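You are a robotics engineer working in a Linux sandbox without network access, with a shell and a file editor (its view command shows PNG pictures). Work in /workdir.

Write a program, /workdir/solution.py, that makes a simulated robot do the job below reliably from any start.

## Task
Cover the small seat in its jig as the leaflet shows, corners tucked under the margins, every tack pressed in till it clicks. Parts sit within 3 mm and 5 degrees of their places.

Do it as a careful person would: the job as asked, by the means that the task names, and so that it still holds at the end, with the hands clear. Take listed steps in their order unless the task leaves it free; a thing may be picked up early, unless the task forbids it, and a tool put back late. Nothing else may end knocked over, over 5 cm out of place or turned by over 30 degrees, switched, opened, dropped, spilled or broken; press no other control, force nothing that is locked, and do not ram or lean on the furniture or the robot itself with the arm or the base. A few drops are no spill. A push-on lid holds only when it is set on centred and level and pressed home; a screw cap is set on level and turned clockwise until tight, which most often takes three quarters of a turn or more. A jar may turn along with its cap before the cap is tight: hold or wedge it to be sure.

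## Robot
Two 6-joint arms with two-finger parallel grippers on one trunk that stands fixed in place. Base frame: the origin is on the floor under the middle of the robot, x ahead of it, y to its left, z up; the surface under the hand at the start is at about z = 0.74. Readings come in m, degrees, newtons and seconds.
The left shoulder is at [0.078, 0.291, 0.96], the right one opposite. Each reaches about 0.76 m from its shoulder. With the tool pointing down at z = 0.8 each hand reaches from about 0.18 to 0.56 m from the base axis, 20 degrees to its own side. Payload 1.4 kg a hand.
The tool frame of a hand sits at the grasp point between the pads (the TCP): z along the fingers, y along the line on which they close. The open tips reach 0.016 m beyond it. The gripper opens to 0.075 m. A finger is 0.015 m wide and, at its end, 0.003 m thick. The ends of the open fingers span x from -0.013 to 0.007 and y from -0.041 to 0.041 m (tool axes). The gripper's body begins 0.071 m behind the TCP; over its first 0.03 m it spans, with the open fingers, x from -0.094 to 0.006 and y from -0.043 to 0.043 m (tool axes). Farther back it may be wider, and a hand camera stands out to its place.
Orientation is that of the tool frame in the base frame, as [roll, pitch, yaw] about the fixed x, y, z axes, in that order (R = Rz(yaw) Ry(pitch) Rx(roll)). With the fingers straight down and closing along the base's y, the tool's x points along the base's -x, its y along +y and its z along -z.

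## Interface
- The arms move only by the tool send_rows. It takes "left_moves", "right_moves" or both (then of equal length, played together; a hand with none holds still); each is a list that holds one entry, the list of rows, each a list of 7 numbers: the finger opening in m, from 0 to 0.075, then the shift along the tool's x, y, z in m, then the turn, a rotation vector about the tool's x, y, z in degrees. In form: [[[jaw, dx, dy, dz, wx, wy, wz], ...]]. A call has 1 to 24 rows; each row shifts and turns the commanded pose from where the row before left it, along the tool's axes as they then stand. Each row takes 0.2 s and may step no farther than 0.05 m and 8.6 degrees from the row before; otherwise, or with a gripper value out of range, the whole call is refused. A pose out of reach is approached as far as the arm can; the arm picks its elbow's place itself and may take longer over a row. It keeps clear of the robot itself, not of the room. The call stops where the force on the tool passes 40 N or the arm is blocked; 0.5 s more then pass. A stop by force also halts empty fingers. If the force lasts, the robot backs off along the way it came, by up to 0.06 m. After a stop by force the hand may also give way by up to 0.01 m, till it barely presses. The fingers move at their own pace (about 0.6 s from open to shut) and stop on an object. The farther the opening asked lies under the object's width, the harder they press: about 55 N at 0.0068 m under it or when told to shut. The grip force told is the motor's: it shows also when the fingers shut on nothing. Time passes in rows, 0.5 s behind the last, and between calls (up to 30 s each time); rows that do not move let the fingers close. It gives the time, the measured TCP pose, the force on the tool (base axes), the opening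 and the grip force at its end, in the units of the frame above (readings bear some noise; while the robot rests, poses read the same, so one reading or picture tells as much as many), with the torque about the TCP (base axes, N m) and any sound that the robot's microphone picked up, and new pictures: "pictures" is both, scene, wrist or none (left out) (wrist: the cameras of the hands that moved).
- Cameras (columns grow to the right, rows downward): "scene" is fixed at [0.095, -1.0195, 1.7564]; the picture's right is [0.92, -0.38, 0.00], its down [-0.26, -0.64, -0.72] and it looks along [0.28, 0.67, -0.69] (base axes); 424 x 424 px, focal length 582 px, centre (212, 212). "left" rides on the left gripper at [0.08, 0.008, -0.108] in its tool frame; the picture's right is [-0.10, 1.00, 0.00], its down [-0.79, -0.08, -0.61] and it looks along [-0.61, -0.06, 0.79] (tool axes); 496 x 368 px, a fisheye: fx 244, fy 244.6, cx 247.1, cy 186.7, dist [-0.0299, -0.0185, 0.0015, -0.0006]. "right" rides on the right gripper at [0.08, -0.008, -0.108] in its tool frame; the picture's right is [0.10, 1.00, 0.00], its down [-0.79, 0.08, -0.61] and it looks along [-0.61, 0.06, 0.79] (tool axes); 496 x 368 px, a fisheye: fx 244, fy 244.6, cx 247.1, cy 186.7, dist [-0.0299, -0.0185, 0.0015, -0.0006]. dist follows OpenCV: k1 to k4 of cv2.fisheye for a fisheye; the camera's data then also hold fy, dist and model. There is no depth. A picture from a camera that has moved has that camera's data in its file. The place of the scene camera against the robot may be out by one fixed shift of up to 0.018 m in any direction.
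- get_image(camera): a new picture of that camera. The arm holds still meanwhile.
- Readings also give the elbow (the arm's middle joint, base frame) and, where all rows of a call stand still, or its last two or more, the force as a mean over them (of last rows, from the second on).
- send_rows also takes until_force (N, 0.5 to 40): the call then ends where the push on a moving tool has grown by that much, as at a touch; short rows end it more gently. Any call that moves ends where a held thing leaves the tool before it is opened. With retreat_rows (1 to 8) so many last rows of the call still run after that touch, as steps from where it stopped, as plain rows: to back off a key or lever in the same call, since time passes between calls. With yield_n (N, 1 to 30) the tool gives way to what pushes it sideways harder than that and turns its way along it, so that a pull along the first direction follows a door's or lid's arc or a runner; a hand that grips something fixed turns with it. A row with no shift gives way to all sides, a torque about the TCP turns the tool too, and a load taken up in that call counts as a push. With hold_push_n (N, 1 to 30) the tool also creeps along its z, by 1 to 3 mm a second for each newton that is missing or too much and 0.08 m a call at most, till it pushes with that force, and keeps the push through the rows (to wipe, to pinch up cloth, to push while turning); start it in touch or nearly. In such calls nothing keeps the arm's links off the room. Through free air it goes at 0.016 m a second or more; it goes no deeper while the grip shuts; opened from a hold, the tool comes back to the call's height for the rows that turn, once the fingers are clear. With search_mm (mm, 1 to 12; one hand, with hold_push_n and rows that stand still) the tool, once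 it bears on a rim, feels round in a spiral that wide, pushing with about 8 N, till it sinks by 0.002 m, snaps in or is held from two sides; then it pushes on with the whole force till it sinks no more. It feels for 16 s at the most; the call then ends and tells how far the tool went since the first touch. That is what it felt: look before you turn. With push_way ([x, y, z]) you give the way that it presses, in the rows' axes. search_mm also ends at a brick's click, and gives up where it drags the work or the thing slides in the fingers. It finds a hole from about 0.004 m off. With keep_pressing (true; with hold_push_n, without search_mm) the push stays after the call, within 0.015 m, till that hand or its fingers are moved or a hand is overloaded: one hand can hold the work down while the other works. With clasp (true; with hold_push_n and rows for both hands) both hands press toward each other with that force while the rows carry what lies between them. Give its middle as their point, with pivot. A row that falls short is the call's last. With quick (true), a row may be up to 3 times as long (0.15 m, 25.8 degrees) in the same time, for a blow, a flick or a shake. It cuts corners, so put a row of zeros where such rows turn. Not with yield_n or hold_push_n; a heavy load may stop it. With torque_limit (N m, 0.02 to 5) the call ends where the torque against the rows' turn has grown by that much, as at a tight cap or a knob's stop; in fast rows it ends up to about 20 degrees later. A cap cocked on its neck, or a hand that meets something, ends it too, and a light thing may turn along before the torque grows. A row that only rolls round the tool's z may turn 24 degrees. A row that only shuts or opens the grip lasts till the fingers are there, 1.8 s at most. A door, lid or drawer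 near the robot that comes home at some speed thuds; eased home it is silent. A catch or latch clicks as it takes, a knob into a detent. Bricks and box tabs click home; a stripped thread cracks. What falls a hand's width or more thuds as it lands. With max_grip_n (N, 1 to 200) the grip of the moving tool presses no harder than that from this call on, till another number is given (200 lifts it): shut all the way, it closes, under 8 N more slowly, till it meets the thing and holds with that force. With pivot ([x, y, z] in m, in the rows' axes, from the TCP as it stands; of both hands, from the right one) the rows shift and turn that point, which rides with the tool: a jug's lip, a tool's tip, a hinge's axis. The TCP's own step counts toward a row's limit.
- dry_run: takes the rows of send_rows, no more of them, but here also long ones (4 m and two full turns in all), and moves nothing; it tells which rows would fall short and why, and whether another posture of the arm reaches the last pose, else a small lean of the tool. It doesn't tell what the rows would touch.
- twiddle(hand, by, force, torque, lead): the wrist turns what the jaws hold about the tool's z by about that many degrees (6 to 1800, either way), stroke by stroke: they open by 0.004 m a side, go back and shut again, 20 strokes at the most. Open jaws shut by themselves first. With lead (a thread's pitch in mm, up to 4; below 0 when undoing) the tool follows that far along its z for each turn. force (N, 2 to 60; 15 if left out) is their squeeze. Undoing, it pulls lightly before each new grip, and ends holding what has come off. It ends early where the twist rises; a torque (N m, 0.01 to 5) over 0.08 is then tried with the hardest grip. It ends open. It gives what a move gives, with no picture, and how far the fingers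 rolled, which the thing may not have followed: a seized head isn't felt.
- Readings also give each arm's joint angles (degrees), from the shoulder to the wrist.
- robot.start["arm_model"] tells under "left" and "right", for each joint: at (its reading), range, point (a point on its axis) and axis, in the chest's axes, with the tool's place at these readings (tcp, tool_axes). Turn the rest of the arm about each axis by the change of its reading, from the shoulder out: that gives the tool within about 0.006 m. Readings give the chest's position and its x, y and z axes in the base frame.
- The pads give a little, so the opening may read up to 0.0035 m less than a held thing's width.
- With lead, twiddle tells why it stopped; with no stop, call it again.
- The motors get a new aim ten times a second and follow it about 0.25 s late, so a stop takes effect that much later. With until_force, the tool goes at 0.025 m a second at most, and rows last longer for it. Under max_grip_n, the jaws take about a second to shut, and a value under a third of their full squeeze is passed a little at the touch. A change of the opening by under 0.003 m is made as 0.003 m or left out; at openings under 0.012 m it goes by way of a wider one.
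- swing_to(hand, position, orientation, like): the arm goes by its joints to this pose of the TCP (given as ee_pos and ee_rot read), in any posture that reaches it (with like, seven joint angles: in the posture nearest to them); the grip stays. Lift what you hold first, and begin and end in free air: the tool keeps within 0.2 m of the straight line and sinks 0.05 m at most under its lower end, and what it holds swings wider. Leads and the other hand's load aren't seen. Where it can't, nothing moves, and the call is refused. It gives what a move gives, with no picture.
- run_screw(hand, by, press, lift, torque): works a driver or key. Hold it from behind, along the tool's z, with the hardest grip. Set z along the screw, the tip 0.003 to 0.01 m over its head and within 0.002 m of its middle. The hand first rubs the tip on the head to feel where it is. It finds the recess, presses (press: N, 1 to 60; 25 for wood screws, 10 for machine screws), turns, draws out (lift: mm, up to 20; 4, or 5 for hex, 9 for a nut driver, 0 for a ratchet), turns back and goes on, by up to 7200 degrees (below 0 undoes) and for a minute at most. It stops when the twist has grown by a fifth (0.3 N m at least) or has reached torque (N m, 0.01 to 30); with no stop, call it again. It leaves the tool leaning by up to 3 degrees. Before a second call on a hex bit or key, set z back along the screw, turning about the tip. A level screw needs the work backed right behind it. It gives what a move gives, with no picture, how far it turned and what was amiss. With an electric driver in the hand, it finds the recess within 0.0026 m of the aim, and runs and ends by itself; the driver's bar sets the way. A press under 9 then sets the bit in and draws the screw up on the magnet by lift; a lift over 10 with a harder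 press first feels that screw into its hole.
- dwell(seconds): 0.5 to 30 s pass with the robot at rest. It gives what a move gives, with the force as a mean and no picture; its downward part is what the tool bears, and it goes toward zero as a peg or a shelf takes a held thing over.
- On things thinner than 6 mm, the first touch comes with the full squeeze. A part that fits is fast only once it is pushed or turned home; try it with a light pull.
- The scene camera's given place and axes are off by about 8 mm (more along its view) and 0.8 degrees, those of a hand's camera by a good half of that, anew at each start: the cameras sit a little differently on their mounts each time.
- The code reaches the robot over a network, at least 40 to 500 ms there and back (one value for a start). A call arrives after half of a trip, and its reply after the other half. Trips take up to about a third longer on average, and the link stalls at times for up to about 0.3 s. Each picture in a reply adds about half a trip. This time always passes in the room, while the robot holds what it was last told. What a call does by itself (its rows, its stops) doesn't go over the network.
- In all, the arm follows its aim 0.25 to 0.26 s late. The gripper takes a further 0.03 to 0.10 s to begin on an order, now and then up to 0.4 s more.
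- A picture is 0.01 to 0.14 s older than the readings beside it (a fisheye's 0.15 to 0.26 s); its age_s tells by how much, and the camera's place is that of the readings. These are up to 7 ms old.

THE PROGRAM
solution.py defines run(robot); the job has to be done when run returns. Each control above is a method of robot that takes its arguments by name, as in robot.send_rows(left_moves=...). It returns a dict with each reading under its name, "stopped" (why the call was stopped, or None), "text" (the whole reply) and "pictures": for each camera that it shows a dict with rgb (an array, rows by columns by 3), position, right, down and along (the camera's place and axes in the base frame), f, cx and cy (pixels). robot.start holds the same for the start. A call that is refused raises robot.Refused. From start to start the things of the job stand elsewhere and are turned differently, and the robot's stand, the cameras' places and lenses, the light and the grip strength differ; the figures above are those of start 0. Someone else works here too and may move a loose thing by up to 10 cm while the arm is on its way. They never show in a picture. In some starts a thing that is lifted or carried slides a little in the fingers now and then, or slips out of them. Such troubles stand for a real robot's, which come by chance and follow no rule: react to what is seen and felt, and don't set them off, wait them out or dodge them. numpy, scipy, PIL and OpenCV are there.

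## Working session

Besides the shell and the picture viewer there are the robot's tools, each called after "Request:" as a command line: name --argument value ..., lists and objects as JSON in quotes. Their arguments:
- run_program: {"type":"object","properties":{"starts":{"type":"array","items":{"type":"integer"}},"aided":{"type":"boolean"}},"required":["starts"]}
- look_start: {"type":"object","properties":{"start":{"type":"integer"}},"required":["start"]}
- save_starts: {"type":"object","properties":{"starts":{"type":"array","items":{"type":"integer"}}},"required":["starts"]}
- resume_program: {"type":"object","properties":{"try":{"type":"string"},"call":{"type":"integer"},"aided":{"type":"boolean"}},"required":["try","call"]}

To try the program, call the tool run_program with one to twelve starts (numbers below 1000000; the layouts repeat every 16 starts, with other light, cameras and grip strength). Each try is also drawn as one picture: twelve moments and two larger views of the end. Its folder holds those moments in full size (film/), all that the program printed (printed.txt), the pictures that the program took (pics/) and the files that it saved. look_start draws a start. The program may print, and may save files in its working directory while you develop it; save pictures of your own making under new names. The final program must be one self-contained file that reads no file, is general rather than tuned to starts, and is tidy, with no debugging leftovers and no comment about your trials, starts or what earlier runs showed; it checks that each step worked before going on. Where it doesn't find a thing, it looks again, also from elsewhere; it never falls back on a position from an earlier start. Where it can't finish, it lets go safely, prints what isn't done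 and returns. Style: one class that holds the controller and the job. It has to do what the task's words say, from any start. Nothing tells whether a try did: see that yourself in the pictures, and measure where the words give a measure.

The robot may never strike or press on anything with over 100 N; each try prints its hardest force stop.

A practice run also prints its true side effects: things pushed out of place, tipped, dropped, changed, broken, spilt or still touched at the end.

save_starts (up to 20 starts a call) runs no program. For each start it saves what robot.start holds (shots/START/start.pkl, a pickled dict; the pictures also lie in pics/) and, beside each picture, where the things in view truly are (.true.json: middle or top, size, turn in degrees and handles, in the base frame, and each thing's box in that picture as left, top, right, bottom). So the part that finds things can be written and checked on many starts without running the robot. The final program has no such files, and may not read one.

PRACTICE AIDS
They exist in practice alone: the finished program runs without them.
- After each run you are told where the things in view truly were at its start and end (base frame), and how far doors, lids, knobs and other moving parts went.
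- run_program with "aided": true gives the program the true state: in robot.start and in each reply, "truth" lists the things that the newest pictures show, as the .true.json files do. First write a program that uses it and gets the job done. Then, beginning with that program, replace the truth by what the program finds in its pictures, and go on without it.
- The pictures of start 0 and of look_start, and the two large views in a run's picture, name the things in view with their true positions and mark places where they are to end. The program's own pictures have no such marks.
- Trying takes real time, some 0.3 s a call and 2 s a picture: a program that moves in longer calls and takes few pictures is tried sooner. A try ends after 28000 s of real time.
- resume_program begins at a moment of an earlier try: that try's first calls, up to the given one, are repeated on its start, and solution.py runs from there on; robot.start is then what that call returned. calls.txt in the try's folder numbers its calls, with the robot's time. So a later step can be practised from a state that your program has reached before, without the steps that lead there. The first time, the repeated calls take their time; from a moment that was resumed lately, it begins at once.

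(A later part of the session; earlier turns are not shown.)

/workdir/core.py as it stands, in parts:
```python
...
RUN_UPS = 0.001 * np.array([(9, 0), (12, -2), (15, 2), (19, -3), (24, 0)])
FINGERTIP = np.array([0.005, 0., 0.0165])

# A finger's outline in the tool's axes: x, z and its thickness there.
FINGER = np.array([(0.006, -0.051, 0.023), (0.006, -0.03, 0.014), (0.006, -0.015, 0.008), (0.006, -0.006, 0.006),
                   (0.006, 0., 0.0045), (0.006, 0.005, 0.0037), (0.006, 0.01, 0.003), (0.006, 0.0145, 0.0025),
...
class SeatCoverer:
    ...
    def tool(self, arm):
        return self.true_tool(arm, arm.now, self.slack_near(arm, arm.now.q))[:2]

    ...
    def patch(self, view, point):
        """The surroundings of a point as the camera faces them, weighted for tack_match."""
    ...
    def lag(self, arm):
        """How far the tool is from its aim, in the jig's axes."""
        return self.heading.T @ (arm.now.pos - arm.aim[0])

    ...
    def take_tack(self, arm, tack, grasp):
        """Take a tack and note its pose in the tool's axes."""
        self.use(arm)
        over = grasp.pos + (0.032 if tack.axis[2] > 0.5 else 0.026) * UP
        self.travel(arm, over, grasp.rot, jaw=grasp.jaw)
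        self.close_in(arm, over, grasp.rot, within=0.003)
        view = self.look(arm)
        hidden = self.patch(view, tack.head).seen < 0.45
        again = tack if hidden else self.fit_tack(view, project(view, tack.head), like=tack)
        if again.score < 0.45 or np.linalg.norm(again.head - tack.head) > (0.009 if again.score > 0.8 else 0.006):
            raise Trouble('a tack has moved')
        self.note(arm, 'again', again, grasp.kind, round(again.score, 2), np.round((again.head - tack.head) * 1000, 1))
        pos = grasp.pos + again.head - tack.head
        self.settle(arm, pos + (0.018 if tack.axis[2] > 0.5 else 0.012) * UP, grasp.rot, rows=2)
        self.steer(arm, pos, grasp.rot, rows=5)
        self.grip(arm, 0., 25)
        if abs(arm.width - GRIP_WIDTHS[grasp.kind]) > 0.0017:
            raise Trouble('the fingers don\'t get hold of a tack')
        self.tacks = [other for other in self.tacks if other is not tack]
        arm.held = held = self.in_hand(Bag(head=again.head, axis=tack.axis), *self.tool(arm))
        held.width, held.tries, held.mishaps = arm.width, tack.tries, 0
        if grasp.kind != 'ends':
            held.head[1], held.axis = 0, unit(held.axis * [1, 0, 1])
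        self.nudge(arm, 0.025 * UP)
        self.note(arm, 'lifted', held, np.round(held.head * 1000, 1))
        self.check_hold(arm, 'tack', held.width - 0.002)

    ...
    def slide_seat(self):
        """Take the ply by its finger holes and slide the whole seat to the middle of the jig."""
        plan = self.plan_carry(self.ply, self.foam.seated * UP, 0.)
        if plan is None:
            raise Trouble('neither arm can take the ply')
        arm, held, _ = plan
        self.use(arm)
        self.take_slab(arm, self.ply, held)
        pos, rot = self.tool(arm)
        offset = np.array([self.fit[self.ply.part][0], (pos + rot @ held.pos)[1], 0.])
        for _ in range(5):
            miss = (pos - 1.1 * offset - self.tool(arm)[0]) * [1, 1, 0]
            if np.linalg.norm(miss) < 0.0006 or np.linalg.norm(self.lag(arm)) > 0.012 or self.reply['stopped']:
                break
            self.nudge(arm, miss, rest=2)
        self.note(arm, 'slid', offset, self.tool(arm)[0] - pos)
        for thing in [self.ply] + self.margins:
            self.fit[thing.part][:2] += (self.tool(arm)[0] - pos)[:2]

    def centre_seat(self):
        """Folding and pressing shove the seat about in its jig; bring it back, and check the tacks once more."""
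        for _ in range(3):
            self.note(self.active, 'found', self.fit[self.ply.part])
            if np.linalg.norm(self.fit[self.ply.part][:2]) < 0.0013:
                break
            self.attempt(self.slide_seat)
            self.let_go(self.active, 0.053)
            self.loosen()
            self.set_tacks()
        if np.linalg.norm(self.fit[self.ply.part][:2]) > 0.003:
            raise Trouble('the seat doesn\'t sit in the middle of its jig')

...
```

```bash
cd /workdir && cp core.py old_core13.py && python - <<'E'
s=open('core.py').read()
def rep(a,b):
    global s
    assert s.count(a)==1,a
    s=s.replace(a,b)
rep('''        hidden = self.patch(view, tack.head).seen < 0.45
''','''        patch = self.patch(view, tack.head)
        hidden = patch.seen < 0.45 or patch.ray[2] > -0.6
''')
rep("FINGERTIP = np.array([0.005, 0., 0.0165])\n",'''FINGERTIP = np.array([0.005, 0., 0.0165])
# The ply's circling descent drags the foam back and to the left, so the middle of the two is this far from the ply's.
DRAG = np.array([0.0006, 0.0005, 0.])
''')
rep("offset = np.array([self.fit[self.ply.part][0], (pos + rot @ held.pos)[1], 0.])","offset = DRAG + [self.fit[self.ply.part][0], (pos + rot @ held.pos)[1], 0.]")
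rep("miss = (pos - 1.1 * offset - self.tool(arm)[0]) * [1, 1, 0]","miss = (pos - offset - self.tool(arm)[0]) * [1, 1, 0]")
rep("if np.linalg.norm(miss) < 0.0006 or np.linalg.norm(self.lag(arm)) > 0.012","if np.linalg.norm(miss) < 0.0005 or np.linalg.norm(self.lag(arm)) > 0.012")
rep("if np.linalg.norm(self.fit[self.ply.part][:2]) < 0.0013:","if np.linalg.norm(self.fit[self.ply.part][:2] + DRAG[:2]) < 0.0012:")
open('core.py','w').write(s)
E
python build.py && awk 'length>120{print FNR": "length}' solution.py; python -c "import solution" && tail -62 solution.py
```

```text
1981 lines
        try:
            step(*arguments)
        except Trouble as trouble:
            print(trouble)

    # ---------------------------------------------------------------- the job

    def slide_seat(self):
        """Take the ply by its finger holes and slide the whole seat to the middle of the jig."""
        plan = self.plan_carry(self.ply, self.foam.seated * UP, 0.)
        if plan is None:
            raise Trouble('neither arm can take the ply')
        arm, held, _ = plan
        self.use(arm)
        self.take_slab(arm, self.ply, held)
        pos, rot = self.tool(arm)
        offset = DRAG + [self.fit[self.ply.part][0], (pos + rot @ held.pos)[1], 0.]
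        for _ in range(5):
            miss = (pos - offset - self.tool(arm)[0]) * [1, 1, 0]
            if np.linalg.norm(miss) < 0.0005 or np.linalg.norm(self.lag(arm)) > 0.012 or self.reply['stopped']:
                break
            self.nudge(arm, miss, rest=2)
        for thing in [self.ply] + self.margins:
            self.fit[thing.part][:2] += (self.tool(arm)[0] - pos)[:2]

    def centre_seat(self):
        """Folding and pressing shove the seat about in its jig; bring it back, and check the tacks once more."""
        for _ in range(3):
            if np.linalg.norm(self.fit[self.ply.part][:2] + DRAG[:2]) < 0.0012:
                break
            self.attempt(self.slide_seat)
            self.let_go(self.active, 0.053)
            self.loosen()
            self.set_tacks()
        if np.linalg.norm(self.fit[self.ply.part][:2]) > 0.003:
            raise Trouble('the seat doesn\'t sit in the middle of its jig')

    def prepare(self):
        self.find_jig()
        self.survey()
        for slab in (self.foam, self.ply):
            self.seat_slab(slab)
        self.fold_flaps(self.corners)
        self.ply.covered = True
        self.fold_flaps(self.margins)

    def run(self):
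        try:
            self.prepare()
            self.set_tacks()
            self.centre_seat()
            print('The seat is covered, and all ten tacks have clicked.')
        except Exception as trouble:
            print(f'Not done: {trouble}.')
            if self.active is not None:
                self.attempt(self.recover)
        if self.active is not None:
            self.attempt(self.park, self.active)


def run(robot):
    SeatCoverer(robot).run()
```

Request:
run_program --starts '[143,144,145,148,149,150,151,152,154,158]'

```text
start 143: the program ran to its end; ended at 1631 s after 649 calls; force stops 2, the hardest at 40 N; side effects: none; picture: runs/059_start143/film.png
truly, at the start (base frame, m): firm foam slab middle [0.535, 0.225, 0.775], turned -90.0 degrees; drilled seat ply middle [0.535, -0.385, 0.765], turned -90.0 degrees; press tack middle [0.343, -0.112, 0.76], turned 83.0 degrees; press tack middle [0.288, 0.077, 0.748], turned -69.0 degrees; press tack middle [0.311, -0.003, 0.76], turned 161.0 degrees; press tack middle [0.406, 0.181, 0.76], turned -154.0 degrees; press tack middle [0.404, 0.387, 0.748], turned -68.0 degrees; press tack middle [0.337, -0.235, 0.76], turned 92.0 degrees; press tack middle [0.348, -0.071, 0.76], turned -105.0 degrees; press tack middle [0.379, -0.201, 0.76], turned -34.0 degrees; press tack middle [0.416, -0.37, 0.76], turned -18.0 degrees; press tack middle [0.303, -0.387, 0.76], turned -45.0 degrees; front linen margin middle [0.404, -0.08, 0.812], turned to -35.1 degrees (shut -60.0, open 93.0); front left linen corner middle [0.418, 0.037, 0.811], turned to -35.1 degrees (shut -60.0, open 93.0); front right linen corner middle [0.418, -0.197, 0.811], turned to -35.1 degrees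 (shut -60.0, open 93.0); covering jig middle [0.48, -0.08, 0.753], turned -90.0 degrees
truly, at the end (base frame, m): firm foam slab middle [0.511, -0.08, 0.771], turned -89.0 degrees; drilled seat ply middle [0.509, -0.079, 0.79], turned -90.0 degrees; press tack middle [0.586, -0.139, 0.798], turned -134.0 degrees; press tack middle [0.538, 0.022, 0.799], turned 159.0 degrees; press tack middle [0.585, -0.019, 0.797], turned -124.0 degrees; press tack middle [0.479, 0.021, 0.798], turned 119.0 degrees; press tack middle [0.433, -0.02, 0.798], turned 167.0 degrees; press tack middle [0.48, -0.181, 0.798], turned -137.0 degrees; press tack middle [0.54, -0.18, 0.798], turned 170.0 degrees; press tack middle [0.433, -0.08, 0.798], turned -179.0 degrees; press tack middle [0.434, -0.14, 0.798], turned 101.0 degrees; press tack middle [0.585, -0.079, 0.798], turned 173.0 degrees; yellow air stapler magazine slide middle [0.364, 0.818, 0.762], slid to 0.0 (shut 0.0, open 0.11); yellow air stapler hose coupler middle [0.256, 0.882, 0.762], turned -82.0 degrees; front right linen corner middle [0.439, -0.177, 0.796], turned to 90.7 degrees (shut -60.0, open 93.0)
truly, parts that move: front linen margin turns from -60 (shut) to 93 (open) degrees: -35.1 at the start, -35.9 to 92.3 on the way, 91.2 at the end; front left linen corner turns from -60 (shut) to 93 (open) degrees: -35.1 at the start, -35.4 to 91.8 on the way, 90.7 at the end; front right linen corner turns from -60 (shut) to 93 (open) degrees: -35.1 at the start, -35.4 to 92.5 on the way, 90.7 at the end; left linen margin turns from -60 (shut) to 93 (open) degrees: -35.1 at the start, -35.4 to 92.4 on the way, 91.2 at the end; back left linen corner turns from -60 (shut) to 93 (open) degrees: -35.1 at the start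, -35.3 to 93 on the way, 90.7 at the end; yellow air stapler magazine slide slides from 0 (shut) to 110 (open) mm: 0 at the start, 0 to 0 on the way, 0 at the end; yellow air stapler trigger turns from 0 (shut) to 14 (open) degrees: -0 at the start, -0 to -0 on the way, -0 at the end; right linen margin turns from -60 (shut) to 93 (open) degrees: -35.1 at the start, -35.5 to 92 on the way, 90.8 at the end
The seat is covered, and all ten tacks have clicked.

start 144: the program ran to its end; ended at 588 s after 216 calls; force stops 0; side effects: none; picture: runs/059_start144/film.png
truly, at the start (base frame, m): firm foam slab middle [0.535, 0.225, 0.775], turned -90.0 degrees; drilled seat ply middle [0.535, -0.385, 0.765], turned -90.0 degrees; press tack middle [0.369, 0.065, 0.76], turned 102.0 degrees; press tack middle [0.4, 0.233, 0.76], turned 176.0 degrees; press tack middle [0.331, 0.334, 0.76], turned -90.0 degrees; press tack middle [0.453, 0.385, 0.748], turned 67.0 degrees; press tack middle [0.41, 0.268, 0.76], turned 49.0 degrees; press tack middle [0.34, -0.099, 0.76], turned -162.0 degrees; press tack middle [0.287, -0.024, 0.751], turned 170.0 degrees; press tack middle [0.334, -0.478, 0.76], turned 177.0 degrees; press tack middle [0.323, -0.291, 0.76], turned -22.0 degrees; press tack middle [0.315, -0.232, 0.76], turned -87.0 degrees; front linen margin middle [0.404, -0.08, 0.812], turned to -35.1 degrees (shut -60.0, open 93.0); front right linen corner middle [0.418, -0.197, 0.811], turned to -35.1 degrees (shut -60.0, open 93.0); front left linen corner middle [0.418, 0.037, 0.811], turned to -35.1 degrees (shut -60.0, open 93.0); right linen margin middle [0.51, -0.211, 0.812], turned to -35.1 degrees (shut -60.0, open 93.0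)
truly, at the end (base frame, m): firm foam slab middle [0.512, -0.077, 0.771], turned -90.0 degrees; drilled seat ply middle [0.512, -0.078, 0.79], turned -90.0 degrees; press tack middle [0.393, -0.028, 0.76], turned 10.0 degrees; press tack middle [0.287, -0.024, 0.751], turned 170.0 degrees; press tack middle [0.334, -0.482, 0.76], turned -97.0 degrees; press tack middle [0.322, -0.295, 0.76], turned -108.0 degrees; press tack middle [0.318, -0.232, 0.76], turned 0.0 degrees; front right linen corner middle [0.439, -0.176, 0.796], turned to 90.7 degrees (shut -60.0, open 93.0)
truly, parts that move: front linen margin turns from -60 (shut) to 93 (open) degrees: -35.1 at the start, -35.7 to 91.3 on the way, 91.2 at the end; front right linen corner turns from -60 (shut) to 93 (open) degrees: -35.1 at the start, -35.6 to 93 on the way, 90.7 at the end; front left linen corner turns from -60 (shut) to 93 (open) degrees: -35.1 at the start, -35.5 to 92.4 on the way, 90.7 at the end; right linen margin turns from -60 (shut) to 93 (open) degrees: -35.1 at the start, -35.5 to 91.2 on the way, 91.2 at the end; left linen margin turns from -60 (shut) to 93 (open) degrees: -35.1 at the start, -35.5 to 93 on the way, 91.2 at the end; back left linen corner turns from -60 (shut) to 93 (open) degrees: -35.1 at the start, -35.5 to 90.7 on the way, 90.7 at the end; yellow air stapler magazine slide slides from 0 (shut) to 110 (open) mm: 0 at the start, 0 to 0 on the way, 0 at the end; yellow air stapler trigger turns from 0 (shut) to 14 (open) degrees: -0 at the start, -0 to -0 on the way, -0 at the end
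the foam has left the fingers; looking again
the ply has left the fingers; looking again
Not done: the left margin doesn't stay down.

start 145: the program ran to its end; ended at 1721 s after 703 calls; force stops 0; side effects: none; picture: runs/059_start145/film.png
truly, at the start (base frame, m): firm foam slab middle [0.585, 0.275, 0.775], turned -90.0 degrees; drilled seat ply middle [0.585, -0.335, 0.765], turned -90.0 degrees; press tack middle [0.398, 0.15, 0.76], turned 53.0 degrees; press tack middle [0.336, 0.083, 0.748], turned -107.0 degrees; press tack middle [0.372, 0.002, 0.76], turned 58.0 degrees; press tack middle [0.365, 0.331, 0.76], turned 5.0 degrees; press tack middle [0.419, 0.411, 0.76], turned -2.0 degrees; press tack middle [0.423, -0.077, 0.76], turned -34.0 degrees; press tack middle [0.341, -0.42, 0.748], turned 100.0 degrees; press tack middle [0.377, -0.367, 0.76], turned 12.0 degrees; press tack middle [0.428, -0.175, 0.76], turned -54.0 degrees; press tack middle [0.452, -0.334, 0.76], turned -99.0 degrees; front linen margin middle [0.454, -0.03, 0.812], turned to -35.1 degrees (shut -60.0, open 93.0); front right linen corner middle [0.468, -0.147, 0.811], turned to -35.1 degrees (shut -60.0, open 93.0); front left linen corner middle [0.468, 0.087, 0.811], turned to -35.1 degrees (shut -60.0, open 93.0); left linen margin middle [0.56, 0.101, 0.812], turned to -35.1 degrees (shut -60.0, open 93.0)
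truly, at the end (base frame, m): firm foam slab middle [0.561, -0.028, 0.771], turned -90.0 degrees; drilled seat ply middle [0.561, -0.028, 0.79], turned -90.0 degrees; press tack middle [0.53, 0.073, 0.798], turned 124.0 degrees; press tack middle [0.59, 0.073, 0.798], turned 166.0 degrees; press tack middle [0.591, -0.129, 0.798], turned 135.0 degrees; press tack middle [0.484, 0.031, 0.798], turned 139.0 degrees; press tack middle [0.485, -0.029, 0.798], turned 121.0 degrees; press tack middle [0.637, -0.088, 0.798], turned -133.0 degrees; press tack middle [0.636, 0.032, 0.798], turned -175.0 degrees; press tack middle [0.485, -0.089, 0.798], turned -160.0 degrees; press tack middle [0.531, -0.129, 0.798], turned -172.0 degrees; press tack middle [0.637, -0.028, 0.798], turned -160.0 degrees; yellow air stapler magazine slide middle [0.414, 0.868, 0.762], slid to 0.0 (shut 0.0, open 0.11)
truly, parts that move: front linen margin turns from -60 (shut) to 93 (open) degrees: -35.1 at the start, -41.8 to 92.5 on the way, 91.2 at the end; front right linen corner turns from -60 (shut) to 93 (open) degrees: -35.1 at the start, -36.8 to 91.6 on the way, 90.7 at the end; front left linen corner turns from -60 (shut) to 93 (open) degrees: -35.1 at the start, -38.1 to 91.1 on the way, 90.7 at the end; left linen margin turns from -60 (shut) to 93 (open) degrees: -35.1 at the start, -37.6 to 91.7 on the way, 91.2 at the end; back left linen corner turns from -60 (shut) to 93 (open) degrees: -35.1 at the start, -38.8 to 91.1 on the way, 90.7 at the end; yellow air stapler magazine slide slides from 0 (shut) to 110 (open) mm: 0 at the start, 0 to 0 on the way, 0 at the end; right linen margin turns from -60 (shut) to 93 (open) degrees: -35.1 at the start, -36.9 to 92.2 on the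 way, 91.2 at the end; back right linen corner turns from -60 (shut) to 93 (open) degrees: -35.1 at the start, -36.4 to 91.6 on the way, 90.7 at the end
a tack isn't where it was; going on
Not done: the seat doesn't sit in the middle of its jig.

start 148: the program ran to its end; ended at 1929 s after 788 calls; force stops 2, the hardest at 40 N; side effects: none; picture: runs/059_start148/film.png
truly, at the start (base frame, m): firm foam slab middle [0.535, 0.125, 0.775], turned -90.0 degrees; drilled seat ply middle [0.535, -0.485, 0.765], turned -90.0 degrees; press tack middle [0.32, -0.176, 0.76], turned -106.0 degrees; press tack middle [0.399, 0.132, 0.76], turned -9.0 degrees; press tack middle [0.289, 0.084, 0.75], turned -172.0 degrees; press tack middle [0.408, 0.06, 0.76], turned 91.0 degrees; press tack middle [0.325, 0.142, 0.76], turned 0.0 degrees; press tack middle [0.306, -0.581, 0.76], turned -5.0 degrees; press tack middle [0.398, -0.58, 0.76], turned 86.0 degrees; press tack middle [0.288, -0.302, 0.748], turned -103.0 degrees; press tack middle [0.285, -0.495, 0.751], turned 137.0 degrees; press tack middle [0.369, -0.322, 0.76], turned -56.0 degrees; front left linen corner middle [0.418, -0.063, 0.811], turned to -35.1 degrees (shut -60.0, open 93.0); left linen margin middle [0.51, -0.049, 0.812], turned to -35.1 degrees (shut -60.0, open 93.0); front right linen corner middle [0.418, -0.297, 0.811], turned to -35.1 degrees (shut -60.0, open 93.0); front linen margin middle [0.403, -0.18, 0.812], turned to -35.1 degrees (shut -60.0, open 93.0)
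truly, at the end (base frame, m): firm foam slab middle [0.512, -0.18, 0.771], turned -90.0 degrees; drilled seat ply middle [0.509, -0.18, 0.79], turned -90.0 degrees; press tack middle [0.54, -0.28, 0.798], turned 158.0 degrees; press tack middle [0.479, -0.079, 0.798], turned 111.0 degrees; press tack middle [0.585, -0.119, 0.798], turned 152.0 degrees; press tack middle [0.539, -0.078, 0.797], turned 167.0 degrees; press tack middle [0.433, -0.18, 0.798], turned 141.0 degrees; press tack middle [0.434, -0.24, 0.798], turned 162.0 degrees; press tack middle [0.585, -0.179, 0.798], turned -136.0 degrees; press tack middle [0.586, -0.239, 0.798], turned -164.0 degrees; press tack middle [0.433, -0.12, 0.798], turned -170.0 degrees; press tack middle [0.48, -0.281, 0.798], turned 157.0 degrees; front right linen corner middle [0.439, -0.277, 0.796], turned to 90.7 degrees (shut -60.0, open 93.0); right linen margin middle [0.511, -0.284, 0.798], turned to 91.1 degrees (shut -60.0, open 93.0); front linen margin middle [0.431, -0.18, 0.798], turned to 91.2 degrees (shut -60.0, open 93.0)
truly, parts that move: front left linen corner turns from -60 (shut) to 93 (open) degrees: -35.1 at the start, -35.6 to 91.2 on the way, 90.7 at the end; left linen margin turns from -60 (shut) to 93 (open) degrees: -35.1 at the start, -35.7 to 91.7 on the way, 91.2 at the end; front right linen corner turns from -60 (shut) to 93 (open) degrees: -35.1 at the start, -35.7 to 91.7 on the way, 90.7 at the end; front linen margin turns from -60 (shut) to 93 (open) degrees: -35.1 at the start, -48.5 to 91.7 on the way, 91.2 at the end; yellow air stapler magazine slide slides from 0 (shut) to 110 (open) mm: 0 at the start, 0 to 0 on the way, 0 at the end; yellow air stapler trigger turns from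 0 (shut) to 14 (open) degrees: -0 at the start, -0 to -0 on the way, -0 at the end; right linen margin turns from -60 (shut) to 93 (open) degrees: -35.1 at the start, -35.4 to 92.3 on the way, 91.1 at the end; back right linen corner turns from -60 (shut) to 93 (open) degrees: -35.1 at the start, -35.5 to 91.8 on the way, 90.6 at the end
the fingers don't get hold of a tack; going on
a tack doesn't go into its eyelet; going on
The seat is covered, and all ten tacks have clicked.

start 149: the program ran to its end; ended at 1841 s after 667 calls; force stops 0; side effects: none; picture: runs/059_start149/film.png
truly, at the start (base frame, m): firm foam slab middle [0.535, 0.275, 0.775], turned -90.0 degrees; drilled seat ply middle [0.535, -0.335, 0.765], turned -90.0 degrees; press tack middle [0.431, 0.426, 0.748], turned -75.0 degrees; press tack middle [0.284, 0.385, 0.748], turned 46.0 degrees; press tack middle [0.304, 0.02, 0.76], turned 24.0 degrees; press tack middle [0.314, 0.298, 0.76], turned -14.0 degrees; press tack middle [0.462, 0.422, 0.748], turned -177.0 degrees; press tack middle [0.29, -0.194, 0.751], turned 136.0 degrees; press tack middle [0.367, 0.003, 0.76], turned 84.0 degrees; press tack middle [0.339, -0.36, 0.76], turned 37.0 degrees; press tack middle [0.303, -0.097, 0.76], turned 62.0 degrees; press tack middle [0.409, -0.379, 0.76], turned 180.0 degrees; front left linen corner middle [0.418, 0.087, 0.811], turned to -35.1 degrees (shut -60.0, open 93.0); left linen margin middle [0.51, 0.101, 0.812], turned to -35.1 degrees (shut -60.0, open 93.0); front right linen corner middle [0.418, -0.147, 0.811], turned to -35.1 degrees (shut -60.0, open 93.0); right linen margin middle [0.51, -0.161, 0.812], turned to -35.1 degrees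 (shut -60.0, open 93.0)
truly, at the end (base frame, m): firm foam slab middle [0.51, -0.029, 0.771], turned -90.0 degrees; drilled seat ply middle [0.51, -0.031, 0.79], turned -90.0 degrees; press tack middle [0.586, -0.091, 0.798], turned 134.0 degrees; press tack middle [0.586, -0.031, 0.798], turned 155.0 degrees; press tack middle [0.586, 0.029, 0.798], turned -179.0 degrees; press tack middle [0.48, 0.07, 0.798], turned 127.0 degrees; press tack middle [0.434, 0.029, 0.798], turned 153.0 degrees; press tack middle [0.48, -0.132, 0.798], turned 71.0 degrees; press tack middle [0.54, 0.07, 0.798], turned -160.0 degrees; press tack middle [0.434, -0.091, 0.798], turned -122.0 degrees; press tack middle [0.54, -0.132, 0.798], turned -129.0 degrees; press tack middle [0.434, -0.031, 0.798], turned -50.0 degrees
truly, parts that move: front left linen corner turns from -60 (shut) to 93 (open) degrees: -35.1 at the start, -35.4 to 91.4 on the way, 90.7 at the end; left linen margin turns from -60 (shut) to 93 (open) degrees: -35.1 at the start, -36.4 to 92 on the way, 91.2 at the end; front right linen corner turns from -60 (shut) to 93 (open) degrees: -35.1 at the start, -35.5 to 91.2 on the way, 90.7 at the end; right linen margin turns from -60 (shut) to 93 (open) degrees: -35.1 at the start, -35.4 to 91.7 on the way, 91.2 at the end; front linen margin turns from -60 (shut) to 93 (open) degrees: -35.1 at the start, -60 to 92.3 on the way, 91.2 at the end; back right linen corner turns from -60 (shut) to 93 (open) degrees: -35.1 at the start, -35.4 to 93 on the way, 90.7 at the end; yellow air stapler magazine slide slides from 0 (shut) to 110 (open) mm: 0 at the start, 0 to 0 on the way, 0 at the end; back left linen corner turns from -60 (shut) to 93 (open) degrees: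 -35.1 at the start, -35.5 to 91.5 on the way, 90.7 at the end
the fingers don't get hold of the foam; looking again
The seat is covered, and all ten tacks have clicked.

start 150: the program ran to its end; ended at 1833 s after 668 calls; force stops 2, the hardest at 40 N; side effects: none; picture: runs/059_start150/film.png
truly, at the start (base frame, m): firm foam slab middle [0.485, 0.275, 0.775], turned -90.0 degrees; drilled seat ply middle [0.485, -0.335, 0.765], turned -90.0 degrees; press tack middle [0.261, 0.162, 0.76], turned -80.0 degrees; press tack middle [0.334, 0.433, 0.748], turned -92.0 degrees; press tack middle [0.271, 0.241, 0.76], turned 25.0 degrees; press tack middle [0.265, 0.02, 0.76], turned -135.0 degrees; press tack middle [0.235, 0.308, 0.748], turned 16.0 degrees; press tack middle [0.257, -0.163, 0.76], turned -101.0 degrees; press tack middle [0.261, -0.425, 0.76], turned -63.0 degrees; press tack middle [0.27, -0.236, 0.76], turned -65.0 degrees; press tack middle [0.27, -0.202, 0.76], turned -64.0 degrees; press tack middle [0.36, -0.403, 0.76], turned 6.0 degrees; front linen margin middle [0.354, -0.03, 0.812], turned to -35.1 degrees (shut -60.0, open 93.0); front left linen corner middle [0.368, 0.087, 0.811], turned to -35.1 degrees (shut -60.0, open 93.0); front right linen corner middle [0.368, -0.147, 0.811], turned to -35.1 degrees (shut -60.0, open 93.0); left linen margin middle [0.46, 0.101, 0.812], turned to -35.1 degrees (shut -60.0, open 93.0)
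truly, at the end (base frame, m): firm foam slab middle [0.46, -0.028, 0.771], turned -90.0 degrees; drilled seat ply middle [0.46, -0.03, 0.79], turned -90.0 degrees; press tack middle [0.536, 0.03, 0.798], turned 123.0 degrees; press tack middle [0.384, 0.031, 0.798], turned 115.0 degrees; press tack middle [0.431, 0.072, 0.798], turned 173.0 degrees; press tack middle [0.491, 0.071, 0.798], turned 126.0 degrees; press tack middle [0.536, -0.03, 0.798], turned 148.0 degrees; press tack middle [0.49, -0.131, 0.798], turned 174.0 degrees; press tack middle [0.384, -0.029, 0.798], turned -165.0 degrees; press tack middle [0.43, -0.13, 0.798], turned 174.0 degrees; press tack middle [0.536, -0.09, 0.798], turned 177.0 degrees; press tack middle [0.384, -0.089, 0.798], turned -128.0 degrees
truly, parts that move: front linen margin turns from -60 (shut) to 93 (open) degrees: -35.1 at the start, -60 to 91.6 on the way, 91.2 at the end; front left linen corner turns from -60 (shut) to 93 (open) degrees: -35.1 at the start, -35.5 to 92.1 on the way, 90.7 at the end; front right linen corner turns from -60 (shut) to 93 (open) degrees: -35.1 at the start, -36 to 91.1 on the way, 90.7 at the end; left linen margin turns from -60 (shut) to 93 (open) degrees: -35.1 at the start, -35.5 to 92.6 on the way, 91.2 at the end; back left linen corner turns from -60 (shut) to 93 (open) degrees: -35.1 at the start, -35.2 to 92.1 on the way, 90.7 at the end; yellow air stapler magazine slide slides from 0 (shut) to 110 (open) mm: 0 at the start, 0 to 0 on the way, 0 at the end; right linen margin turns from -60 (shut) to 93 (open) degrees: -35.1 at the start, -35.8 to 91.4 on the way, 91.2 at the end; back right linen corner turns from -60 (shut) to 93 (open) degrees: -35.1 at the start, -35.4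 to 91.1 on the way, 90.7 at the end
the left arm was stopped on its way; going on
a tack doesn't go into its eyelet; going on
The seat is covered, and all ten tacks have clicked.

start 151: the program ran to its end; ended at 1762 s after 729 calls; force stops 3, the hardest at 40 N; side effects: none; picture: runs/059_start151/film.png
truly, at the start (base frame, m): firm foam slab middle [0.485, 0.225, 0.775], turned -90.0 degrees; drilled seat ply middle [0.485, -0.385, 0.765], turned -90.0 degrees; press tack middle [0.356, 0.146, 0.76], turned -36.0 degrees; press tack middle [0.265, 0.057, 0.76], turned 25.0 degrees; press tack middle [0.266, 0.226, 0.76], turned 48.0 degrees; press tack middle [0.273, 0.17, 0.76], turned 120.0 degrees; press tack middle [0.34, 0.34, 0.76], turned 131.0 degrees; press tack middle [0.344, -0.267, 0.76], turned 158.0 degrees; press tack middle [0.242, -0.425, 0.748], turned 121.0 degrees; press tack middle [0.306, -0.059, 0.76], turned -79.0 degrees; press tack middle [0.271, -0.177, 0.76], turned -7.0 degrees; press tack middle [0.343, -0.358, 0.76], turned -152.0 degrees; front left linen corner middle [0.368, 0.037, 0.811], turned to -35.1 degrees (shut -60.0, open 93.0); front right linen corner middle [0.368, -0.197, 0.811], turned to -35.1 degrees (shut -60.0, open 93.0); left linen margin middle [0.46, 0.051, 0.812], turned to -35.1 degrees (shut -60.0, open 93.0); right linen margin middle [0.46, -0.211, 0.812], turned to -35.1 degrees (shut -60.0, open 93.0)
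truly, at the end (base frame, m): firm foam slab middle [0.46, -0.079, 0.771], turned -90.0 degrees; drilled seat ply middle [0.459, -0.08, 0.79], turned -90.0 degrees; press tack middle [0.535, -0.02, 0.798], turned -56.0 degrees; press tack middle [0.489, 0.021, 0.798], turned 174.0 degrees; press tack middle [0.383, -0.02, 0.798], turned 164.0 degrees; press tack middle [0.429, 0.021, 0.798], turned 169.0 degrees; press tack middle [0.383, -0.08, 0.798], turned 160.0 degrees; press tack middle [0.429, -0.181, 0.798], turned 171.0 degrees; press tack middle [0.383, -0.14, 0.798], turned 159.0 degrees; press tack middle [0.489, -0.181, 0.798], turned 170.0 degrees; press tack middle [0.535, -0.14, 0.798], turned -136.0 degrees; press tack middle [0.535, -0.08, 0.798], turned -162.0 degrees; front right linen corner middle [0.388, -0.177, 0.796], turned to 90.7 degrees (shut -60.0, open 93.0); right linen margin middle [0.46, -0.184, 0.798], turned to 91.2 degrees (shut -60.0, open 93.0)
truly, parts that move: front left linen corner turns from -60 (shut) to 93 (open) degrees: -35.1 at the start, -35.5 to 91.2 on the way, 90.7 at the end; front right linen corner turns from -60 (shut) to 93 (open) degrees: -35.1 at the start, -35.8 to 92.7 on the way, 90.7 at the end; left linen margin turns from -60 (shut) to 93 (open) degrees: -35.1 at the start, -35.4 to 91.7 on the way, 91.2 at the end; right linen margin turns from -60 (shut) to 93 (open) degrees: -35.1 at the start, -35.6 to 92.3 on the way, 91.2 at the end; yellow air stapler magazine slide slides from 0 (shut) to 110 (open) mm: 0 at the start, 0 to 0 on the way, 0 at the end; front linen margin turns from -60 (shut) to 93 (open) degrees: -35.1 at the start, -35.9 to 91.8 on the way, 91.2 at the end; back right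 linen corner turns from -60 (shut) to 93 (open) degrees: -35.1 at the start, -35.5 to 92.6 on the way, 90.7 at the end; yellow air stapler trigger turns from 0 (shut) to 14 (open) degrees: -0 at the start, -0 to -0 on the way, -0 at the end
neither hand can get at a tack; going on
a tack doesn't come to lie right; going on
the right arm was stopped on its way; going on
a tack isn't where it was; going on
The seat is covered, and all ten tacks have clicked.

start 152: the program ran to its end; ended at 1861 s after 679 calls; force stops 0; side effects: none; picture: runs/059_start152/film.png
truly, at the start (base frame, m): firm foam slab middle [0.485, 0.225, 0.775], turned -90.0 degrees; drilled seat ply middle [0.485, -0.385, 0.765], turned -90.0 degrees; press tack middle [0.3, -0.02, 0.76], turned -91.0 degrees; press tack middle [0.247, -0.011, 0.76], turned -99.0 degrees; press tack middle [0.273, 0.33, 0.76], turned -32.0 degrees; press tack middle [0.355, 0.133, 0.76], turned -70.0 degrees; press tack middle [0.357, 0.266, 0.76], turned -89.0 degrees; press tack middle [0.257, -0.136, 0.76], turned 37.0 degrees; press tack middle [0.279, -0.495, 0.76], turned 51.0 degrees; press tack middle [0.346, -0.433, 0.76], turned 52.0 degrees; press tack middle [0.344, -0.472, 0.76], turned 69.0 degrees; press tack middle [0.35, -0.344, 0.76], turned 46.0 degrees; front right linen corner middle [0.368, -0.197, 0.811], turned to -35.1 degrees (shut -60.0, open 93.0); front left linen corner middle [0.368, 0.037, 0.811], turned to -35.1 degrees (shut -60.0, open 93.0); front linen margin middle [0.353, -0.08, 0.812], turned to -35.1 degrees (shut -60.0, open 93.0); left linen margin middle [0.46, 0.051, 0.812], turned to -35.1 degrees (shut -60.0, open 93.0)
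truly, at the end (base frame, m): firm foam slab middle [0.461, -0.079, 0.771], turned -90.0 degrees; drilled seat ply middle [0.46, -0.08, 0.79], turned -90.0 degrees; press tack middle [0.49, -0.181, 0.797], turned -156.0 degrees; press tack middle [0.489, 0.021, 0.798], turned -76.0 degrees; press tack middle [0.384, -0.081, 0.798], turned 118.0 degrees; press tack middle [0.429, 0.021, 0.798], turned 158.0 degrees; press tack middle [0.383, -0.021, 0.798], turned 120.0 degrees; press tack middle [0.536, -0.139, 0.798], turned -152.0 degrees; press tack middle [0.535, -0.019, 0.798], turned -140.0 degrees; press tack middle [0.536, -0.079, 0.798], turned -131.0 degrees; press tack middle [0.384, -0.141, 0.798], turned -162.0 degrees; press tack middle [0.431, -0.181, 0.798], turned -172.0 degrees; yellow air stapler magazine slide middle [0.315, 0.818, 0.762], slid to 0.0 (shut 0.0, open 0.11); yellow air stapler hose coupler middle [0.206, 0.882, 0.762], turned -82.0 degrees; front right linen corner middle [0.389, -0.177, 0.796], turned to 90.7 degrees (shut -60.0, open 93.0); right linen margin middle [0.461, -0.184, 0.798], turned to 91.2 degrees (shut -60.0, open 93.0)
truly, parts that move: front right linen corner turns from -60 (shut) to 93 (open) degrees: -35.1 at the start, -35.4 to 93 on the way, 90.7 at the end; front left linen corner turns from -60 (shut) to 93 (open) degrees: -35.1 at the start, -35.4 to 92 on the way, 90.6 at the end; front linen margin turns from -60 (shut) to 93 (open) degrees: -35.1 at the start, -60 to 91.6 on the way, 91.1 at the end; left linen margin turns from -60 (shut) to 93 (open) degrees: -35.1 at the start, -35.7 to 92.2 on the way, 91.1 at the end; right linen margin turns from -60 (shut) to 93 (open) degrees: -35.1 at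 the start, -35.5 to 91.9 on the way, 91.2 at the end; back right linen corner turns from -60 (shut) to 93 (open) degrees: -35.1 at the start, -35.3 to 92.7 on the way, 91.1 at the end; yellow air stapler magazine slide slides from 0 (shut) to 110 (open) mm: 0 at the start, 0 to 0 on the way, 0 at the end; back left linen corner turns from -60 (shut) to 93 (open) degrees: -35.1 at the start, -35.6 to 92.4 on the way, 90.7 at the end
The seat is covered, and all ten tacks have clicked.

start 154: the program ran to its end; ended at 1570 s after 636 calls; force stops 2, the hardest at 40 N; side effects: none; picture: runs/059_start154/film.png
truly, at the start (base frame, m): firm foam slab middle [0.485, 0.225, 0.775], turned -90.0 degrees; drilled seat ply middle [0.485, -0.385, 0.765], turned -90.0 degrees; press tack middle [0.299, 0.399, 0.748], turned -63.0 degrees; press tack middle [0.27, 0.195, 0.76], turned 80.0 degrees; press tack middle [0.336, 0.388, 0.748], turned -55.0 degrees; press tack middle [0.358, 0.242, 0.76], turned -4.0 degrees; press tack middle [0.229, 0.182, 0.748], turned 47.0 degrees; press tack middle [0.275, -0.521, 0.76], turned 2.0 degrees; press tack middle [0.234, -0.216, 0.751], turned 177.0 degrees; press tack middle [0.362, -0.507, 0.76], turned -55.0 degrees; press tack middle [0.257, -0.446, 0.76], turned -65.0 degrees; press tack middle [0.232, -0.332, 0.748], turned 62.0 degrees; front left linen corner middle [0.368, 0.037, 0.811], turned to -35.1 degrees (shut -60.0, open 93.0); left linen margin middle [0.46, 0.051, 0.812], turned to -35.1 degrees (shut -60.0, open 93.0); front linen margin middle [0.353, -0.08, 0.812], turned to -35.1 degrees (shut -60.0, open 93.0); front right linen corner middle [0.368, -0.197, 0.811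], turned to -35.1 degrees (shut -60.0, open 93.0)
truly, at the end (base frame, m): firm foam slab middle [0.459, -0.08, 0.771], turned -90.0 degrees; drilled seat ply middle [0.459, -0.08, 0.79], turned -90.0 degrees; press tack middle [0.383, -0.02, 0.798], turned 145.0 degrees; press tack middle [0.535, -0.02, 0.798], turned 130.0 degrees; press tack middle [0.535, -0.08, 0.798], turned 147.0 degrees; press tack middle [0.429, 0.021, 0.798], turned 134.0 degrees; press tack middle [0.489, 0.021, 0.798], turned 157.0 degrees; press tack middle [0.383, -0.08, 0.798], turned 167.0 degrees; press tack middle [0.49, -0.181, 0.798], turned -66.0 degrees; press tack middle [0.383, -0.14, 0.798], turned -154.0 degrees; press tack middle [0.43, -0.181, 0.798], turned -153.0 degrees; press tack middle [0.535, -0.14, 0.798], turned -170.0 degrees; yellow air stapler magazine slide middle [0.315, 0.818, 0.762], slid to 0.0 (shut 0.0, open 0.11); front right linen corner middle [0.387, -0.177, 0.796], turned to 90.7 degrees (shut -60.0, open 93.0); yellow air stapler hose coupler middle [0.206, 0.882, 0.762], turned -82.0 degrees
truly, parts that move: front left linen corner turns from -60 (shut) to 93 (open) degrees: -35.1 at the start, -35.2 to 91.8 on the way, 90.7 at the end; left linen margin turns from -60 (shut) to 93 (open) degrees: -35.1 at the start, -35.4 to 92.3 on the way, 91.2 at the end; front linen margin turns from -60 (shut) to 93 (open) degrees: -35.1 at the start, -35.4 to 91.7 on the way, 91.2 at the end; front right linen corner turns from -60 (shut) to 93 (open) degrees: -35.1 at the start, -35.7 to 92.1 on the way, 90.7 at the end; right linen margin turns from -60 (shut) to 93 (open) degrees: -35.1 at the start, -35.8 to 91.7 on the way, 91.2 at the end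; yellow air stapler magazine slide slides from 0 (shut) to 110 (open) mm: 0 at the start, 0 to 0 on the way, 0 at the end; back right linen corner turns from -60 (shut) to 93 (open) degrees: -35.1 at the start, -35.8 to 91.9 on the way, 90.7 at the end; back left linen corner turns from -60 (shut) to 93 (open) degrees: -35.1 at the start, -35.5 to 91.8 on the way, 90.7 at the end
a tack isn't where it was; going on
The seat is covered, and all ten tacks have clicked.

start 158: the program ran to its end; ended at 1760 s after 655 calls; force stops 1, the hardest at 40 N; side effects: none; picture: runs/059_start158/film.png
truly, at the start (base frame, m): firm foam slab middle [0.485, 0.325, 0.775], turned -90.0 degrees; drilled seat ply middle [0.485, -0.285, 0.765], turned -90.0 degrees; press tack middle [0.235, 0.408, 0.748], turned -126.0 degrees; press tack middle [0.301, 0.188, 0.76], turned 25.0 degrees; press tack middle [0.258, 0.161, 0.76], turned -115.0 degrees; press tack middle [0.272, 0.244, 0.76], turned 56.0 degrees; press tack middle [0.294, 0.362, 0.76], turned 170.0 degrees; press tack middle [0.232, -0.104, 0.748], turned 86.0 degrees; press tack middle [0.233, -0.006, 0.748], turned -110.0 degrees; press tack middle [0.282, -0.12, 0.76], turned -53.0 degrees; press tack middle [0.27, -0.271, 0.76], turned 78.0 degrees; press tack middle [0.349, -0.168, 0.76], turned 81.0 degrees; front linen margin middle [0.354, 0.02, 0.812], turned to -35.1 degrees (shut -60.0, open 93.0); front right linen corner middle [0.368, -0.097, 0.811], turned to -35.1 degrees (shut -60.0, open 93.0); front left linen corner middle [0.368, 0.137, 0.811], turned to -35.1 degrees (shut -60.0, open 93.0); right linen margin middle [0.46, -0.111, 0.812], turned to -35.1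 degrees (shut -60.0, open 93.0)
truly, at the end (base frame, m): firm foam slab middle [0.462, 0.021, 0.771], turned -90.0 degrees; drilled seat ply middle [0.46, 0.019, 0.79], turned -90.0 degrees; press tack middle [0.536, -0.04, 0.798], turned 174.0 degrees; press tack middle [0.43, 0.12, 0.798], turned 164.0 degrees; press tack middle [0.536, 0.08, 0.798], turned 147.0 degrees; press tack middle [0.536, 0.02, 0.798], turned 159.0 degrees; press tack middle [0.384, 0.079, 0.798], turned 121.0 degrees; press tack middle [0.49, -0.082, 0.798], turned -168.0 degrees; press tack middle [0.43, -0.082, 0.798], turned -141.0 degrees; press tack middle [0.384, 0.019, 0.798], turned -123.0 degrees; press tack middle [0.384, -0.041, 0.798], turned -131.0 degrees
truly, parts that move: front linen margin turns from -60 (shut) to 93 (open) degrees: -35.1 at the start, -37.6 to 92.7 on the way, 91.2 at the end; front right linen corner turns from -60 (shut) to 93 (open) degrees: -35.1 at the start, -36 to 92.2 on the way, 90.7 at the end; front left linen corner turns from -60 (shut) to 93 (open) degrees: -35.1 at the start, -36.1 to 91.8 on the way, 90.7 at the end; right linen margin turns from -60 (shut) to 93 (open) degrees: -35.1 at the start, -45.8 to 92.8 on the way, 91.2 at the end; left linen margin turns from -60 (shut) to 93 (open) degrees: -35.1 at the start, -35.6 to 92.3 on the way, 91.2 at the end; back left linen corner turns from -60 (shut) to 93 (open) degrees: -35.1 at the start, -35.5 to 91.8 on the way, 90.7 at the end; back right linen corner turns from -60 (shut) to 93 (open) degrees: -35.1 at the start, -35.4 to 92.1 on the way, 90.7 at the end; back linen margin turns from -60 (shut) to 93 (open) degrees: -35.1 at the start, -36.4 to 92.5 on the way, 91.2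 at the end
The seat is covered, and all ten tacks have clicked.
```

```bash
cd /workdir && wc -l core.py solution.py && ls runs | tail -15 && cat runs/059_start144/printed.txt && ls runs/059_start144/pics | tail -30
```

```text
  1994 core.py
  1981 solution.py
  3975 total
058_start115
058_start126
058_start128
058_start131
058_start140
059_start143
059_start144
059_start145
059_start148
059_start149
059_start150
059_start151
059_start152
059_start154
059_start158
the foam has left the fingers; looking again
the ply has left the fingers; looking again
Not done: the left margin doesn't stay down.
180_right.json
180_right.png
182_right.json
182_right.png
184_right.json
184_right.png
214_right.json
214_right.png
216_right.json
216_right.png
219_right.json
219_right.png
221_right.json
221_right.png
223_right.json
223_right.png
232_right.json
232_right.png
233_right.json
233_right.png
235_right.json
235_right.png
245_right.json
245_right.png
247_right.json
247_right.png
256_right.json
256_right.png
258_right.json
258_right.png
```

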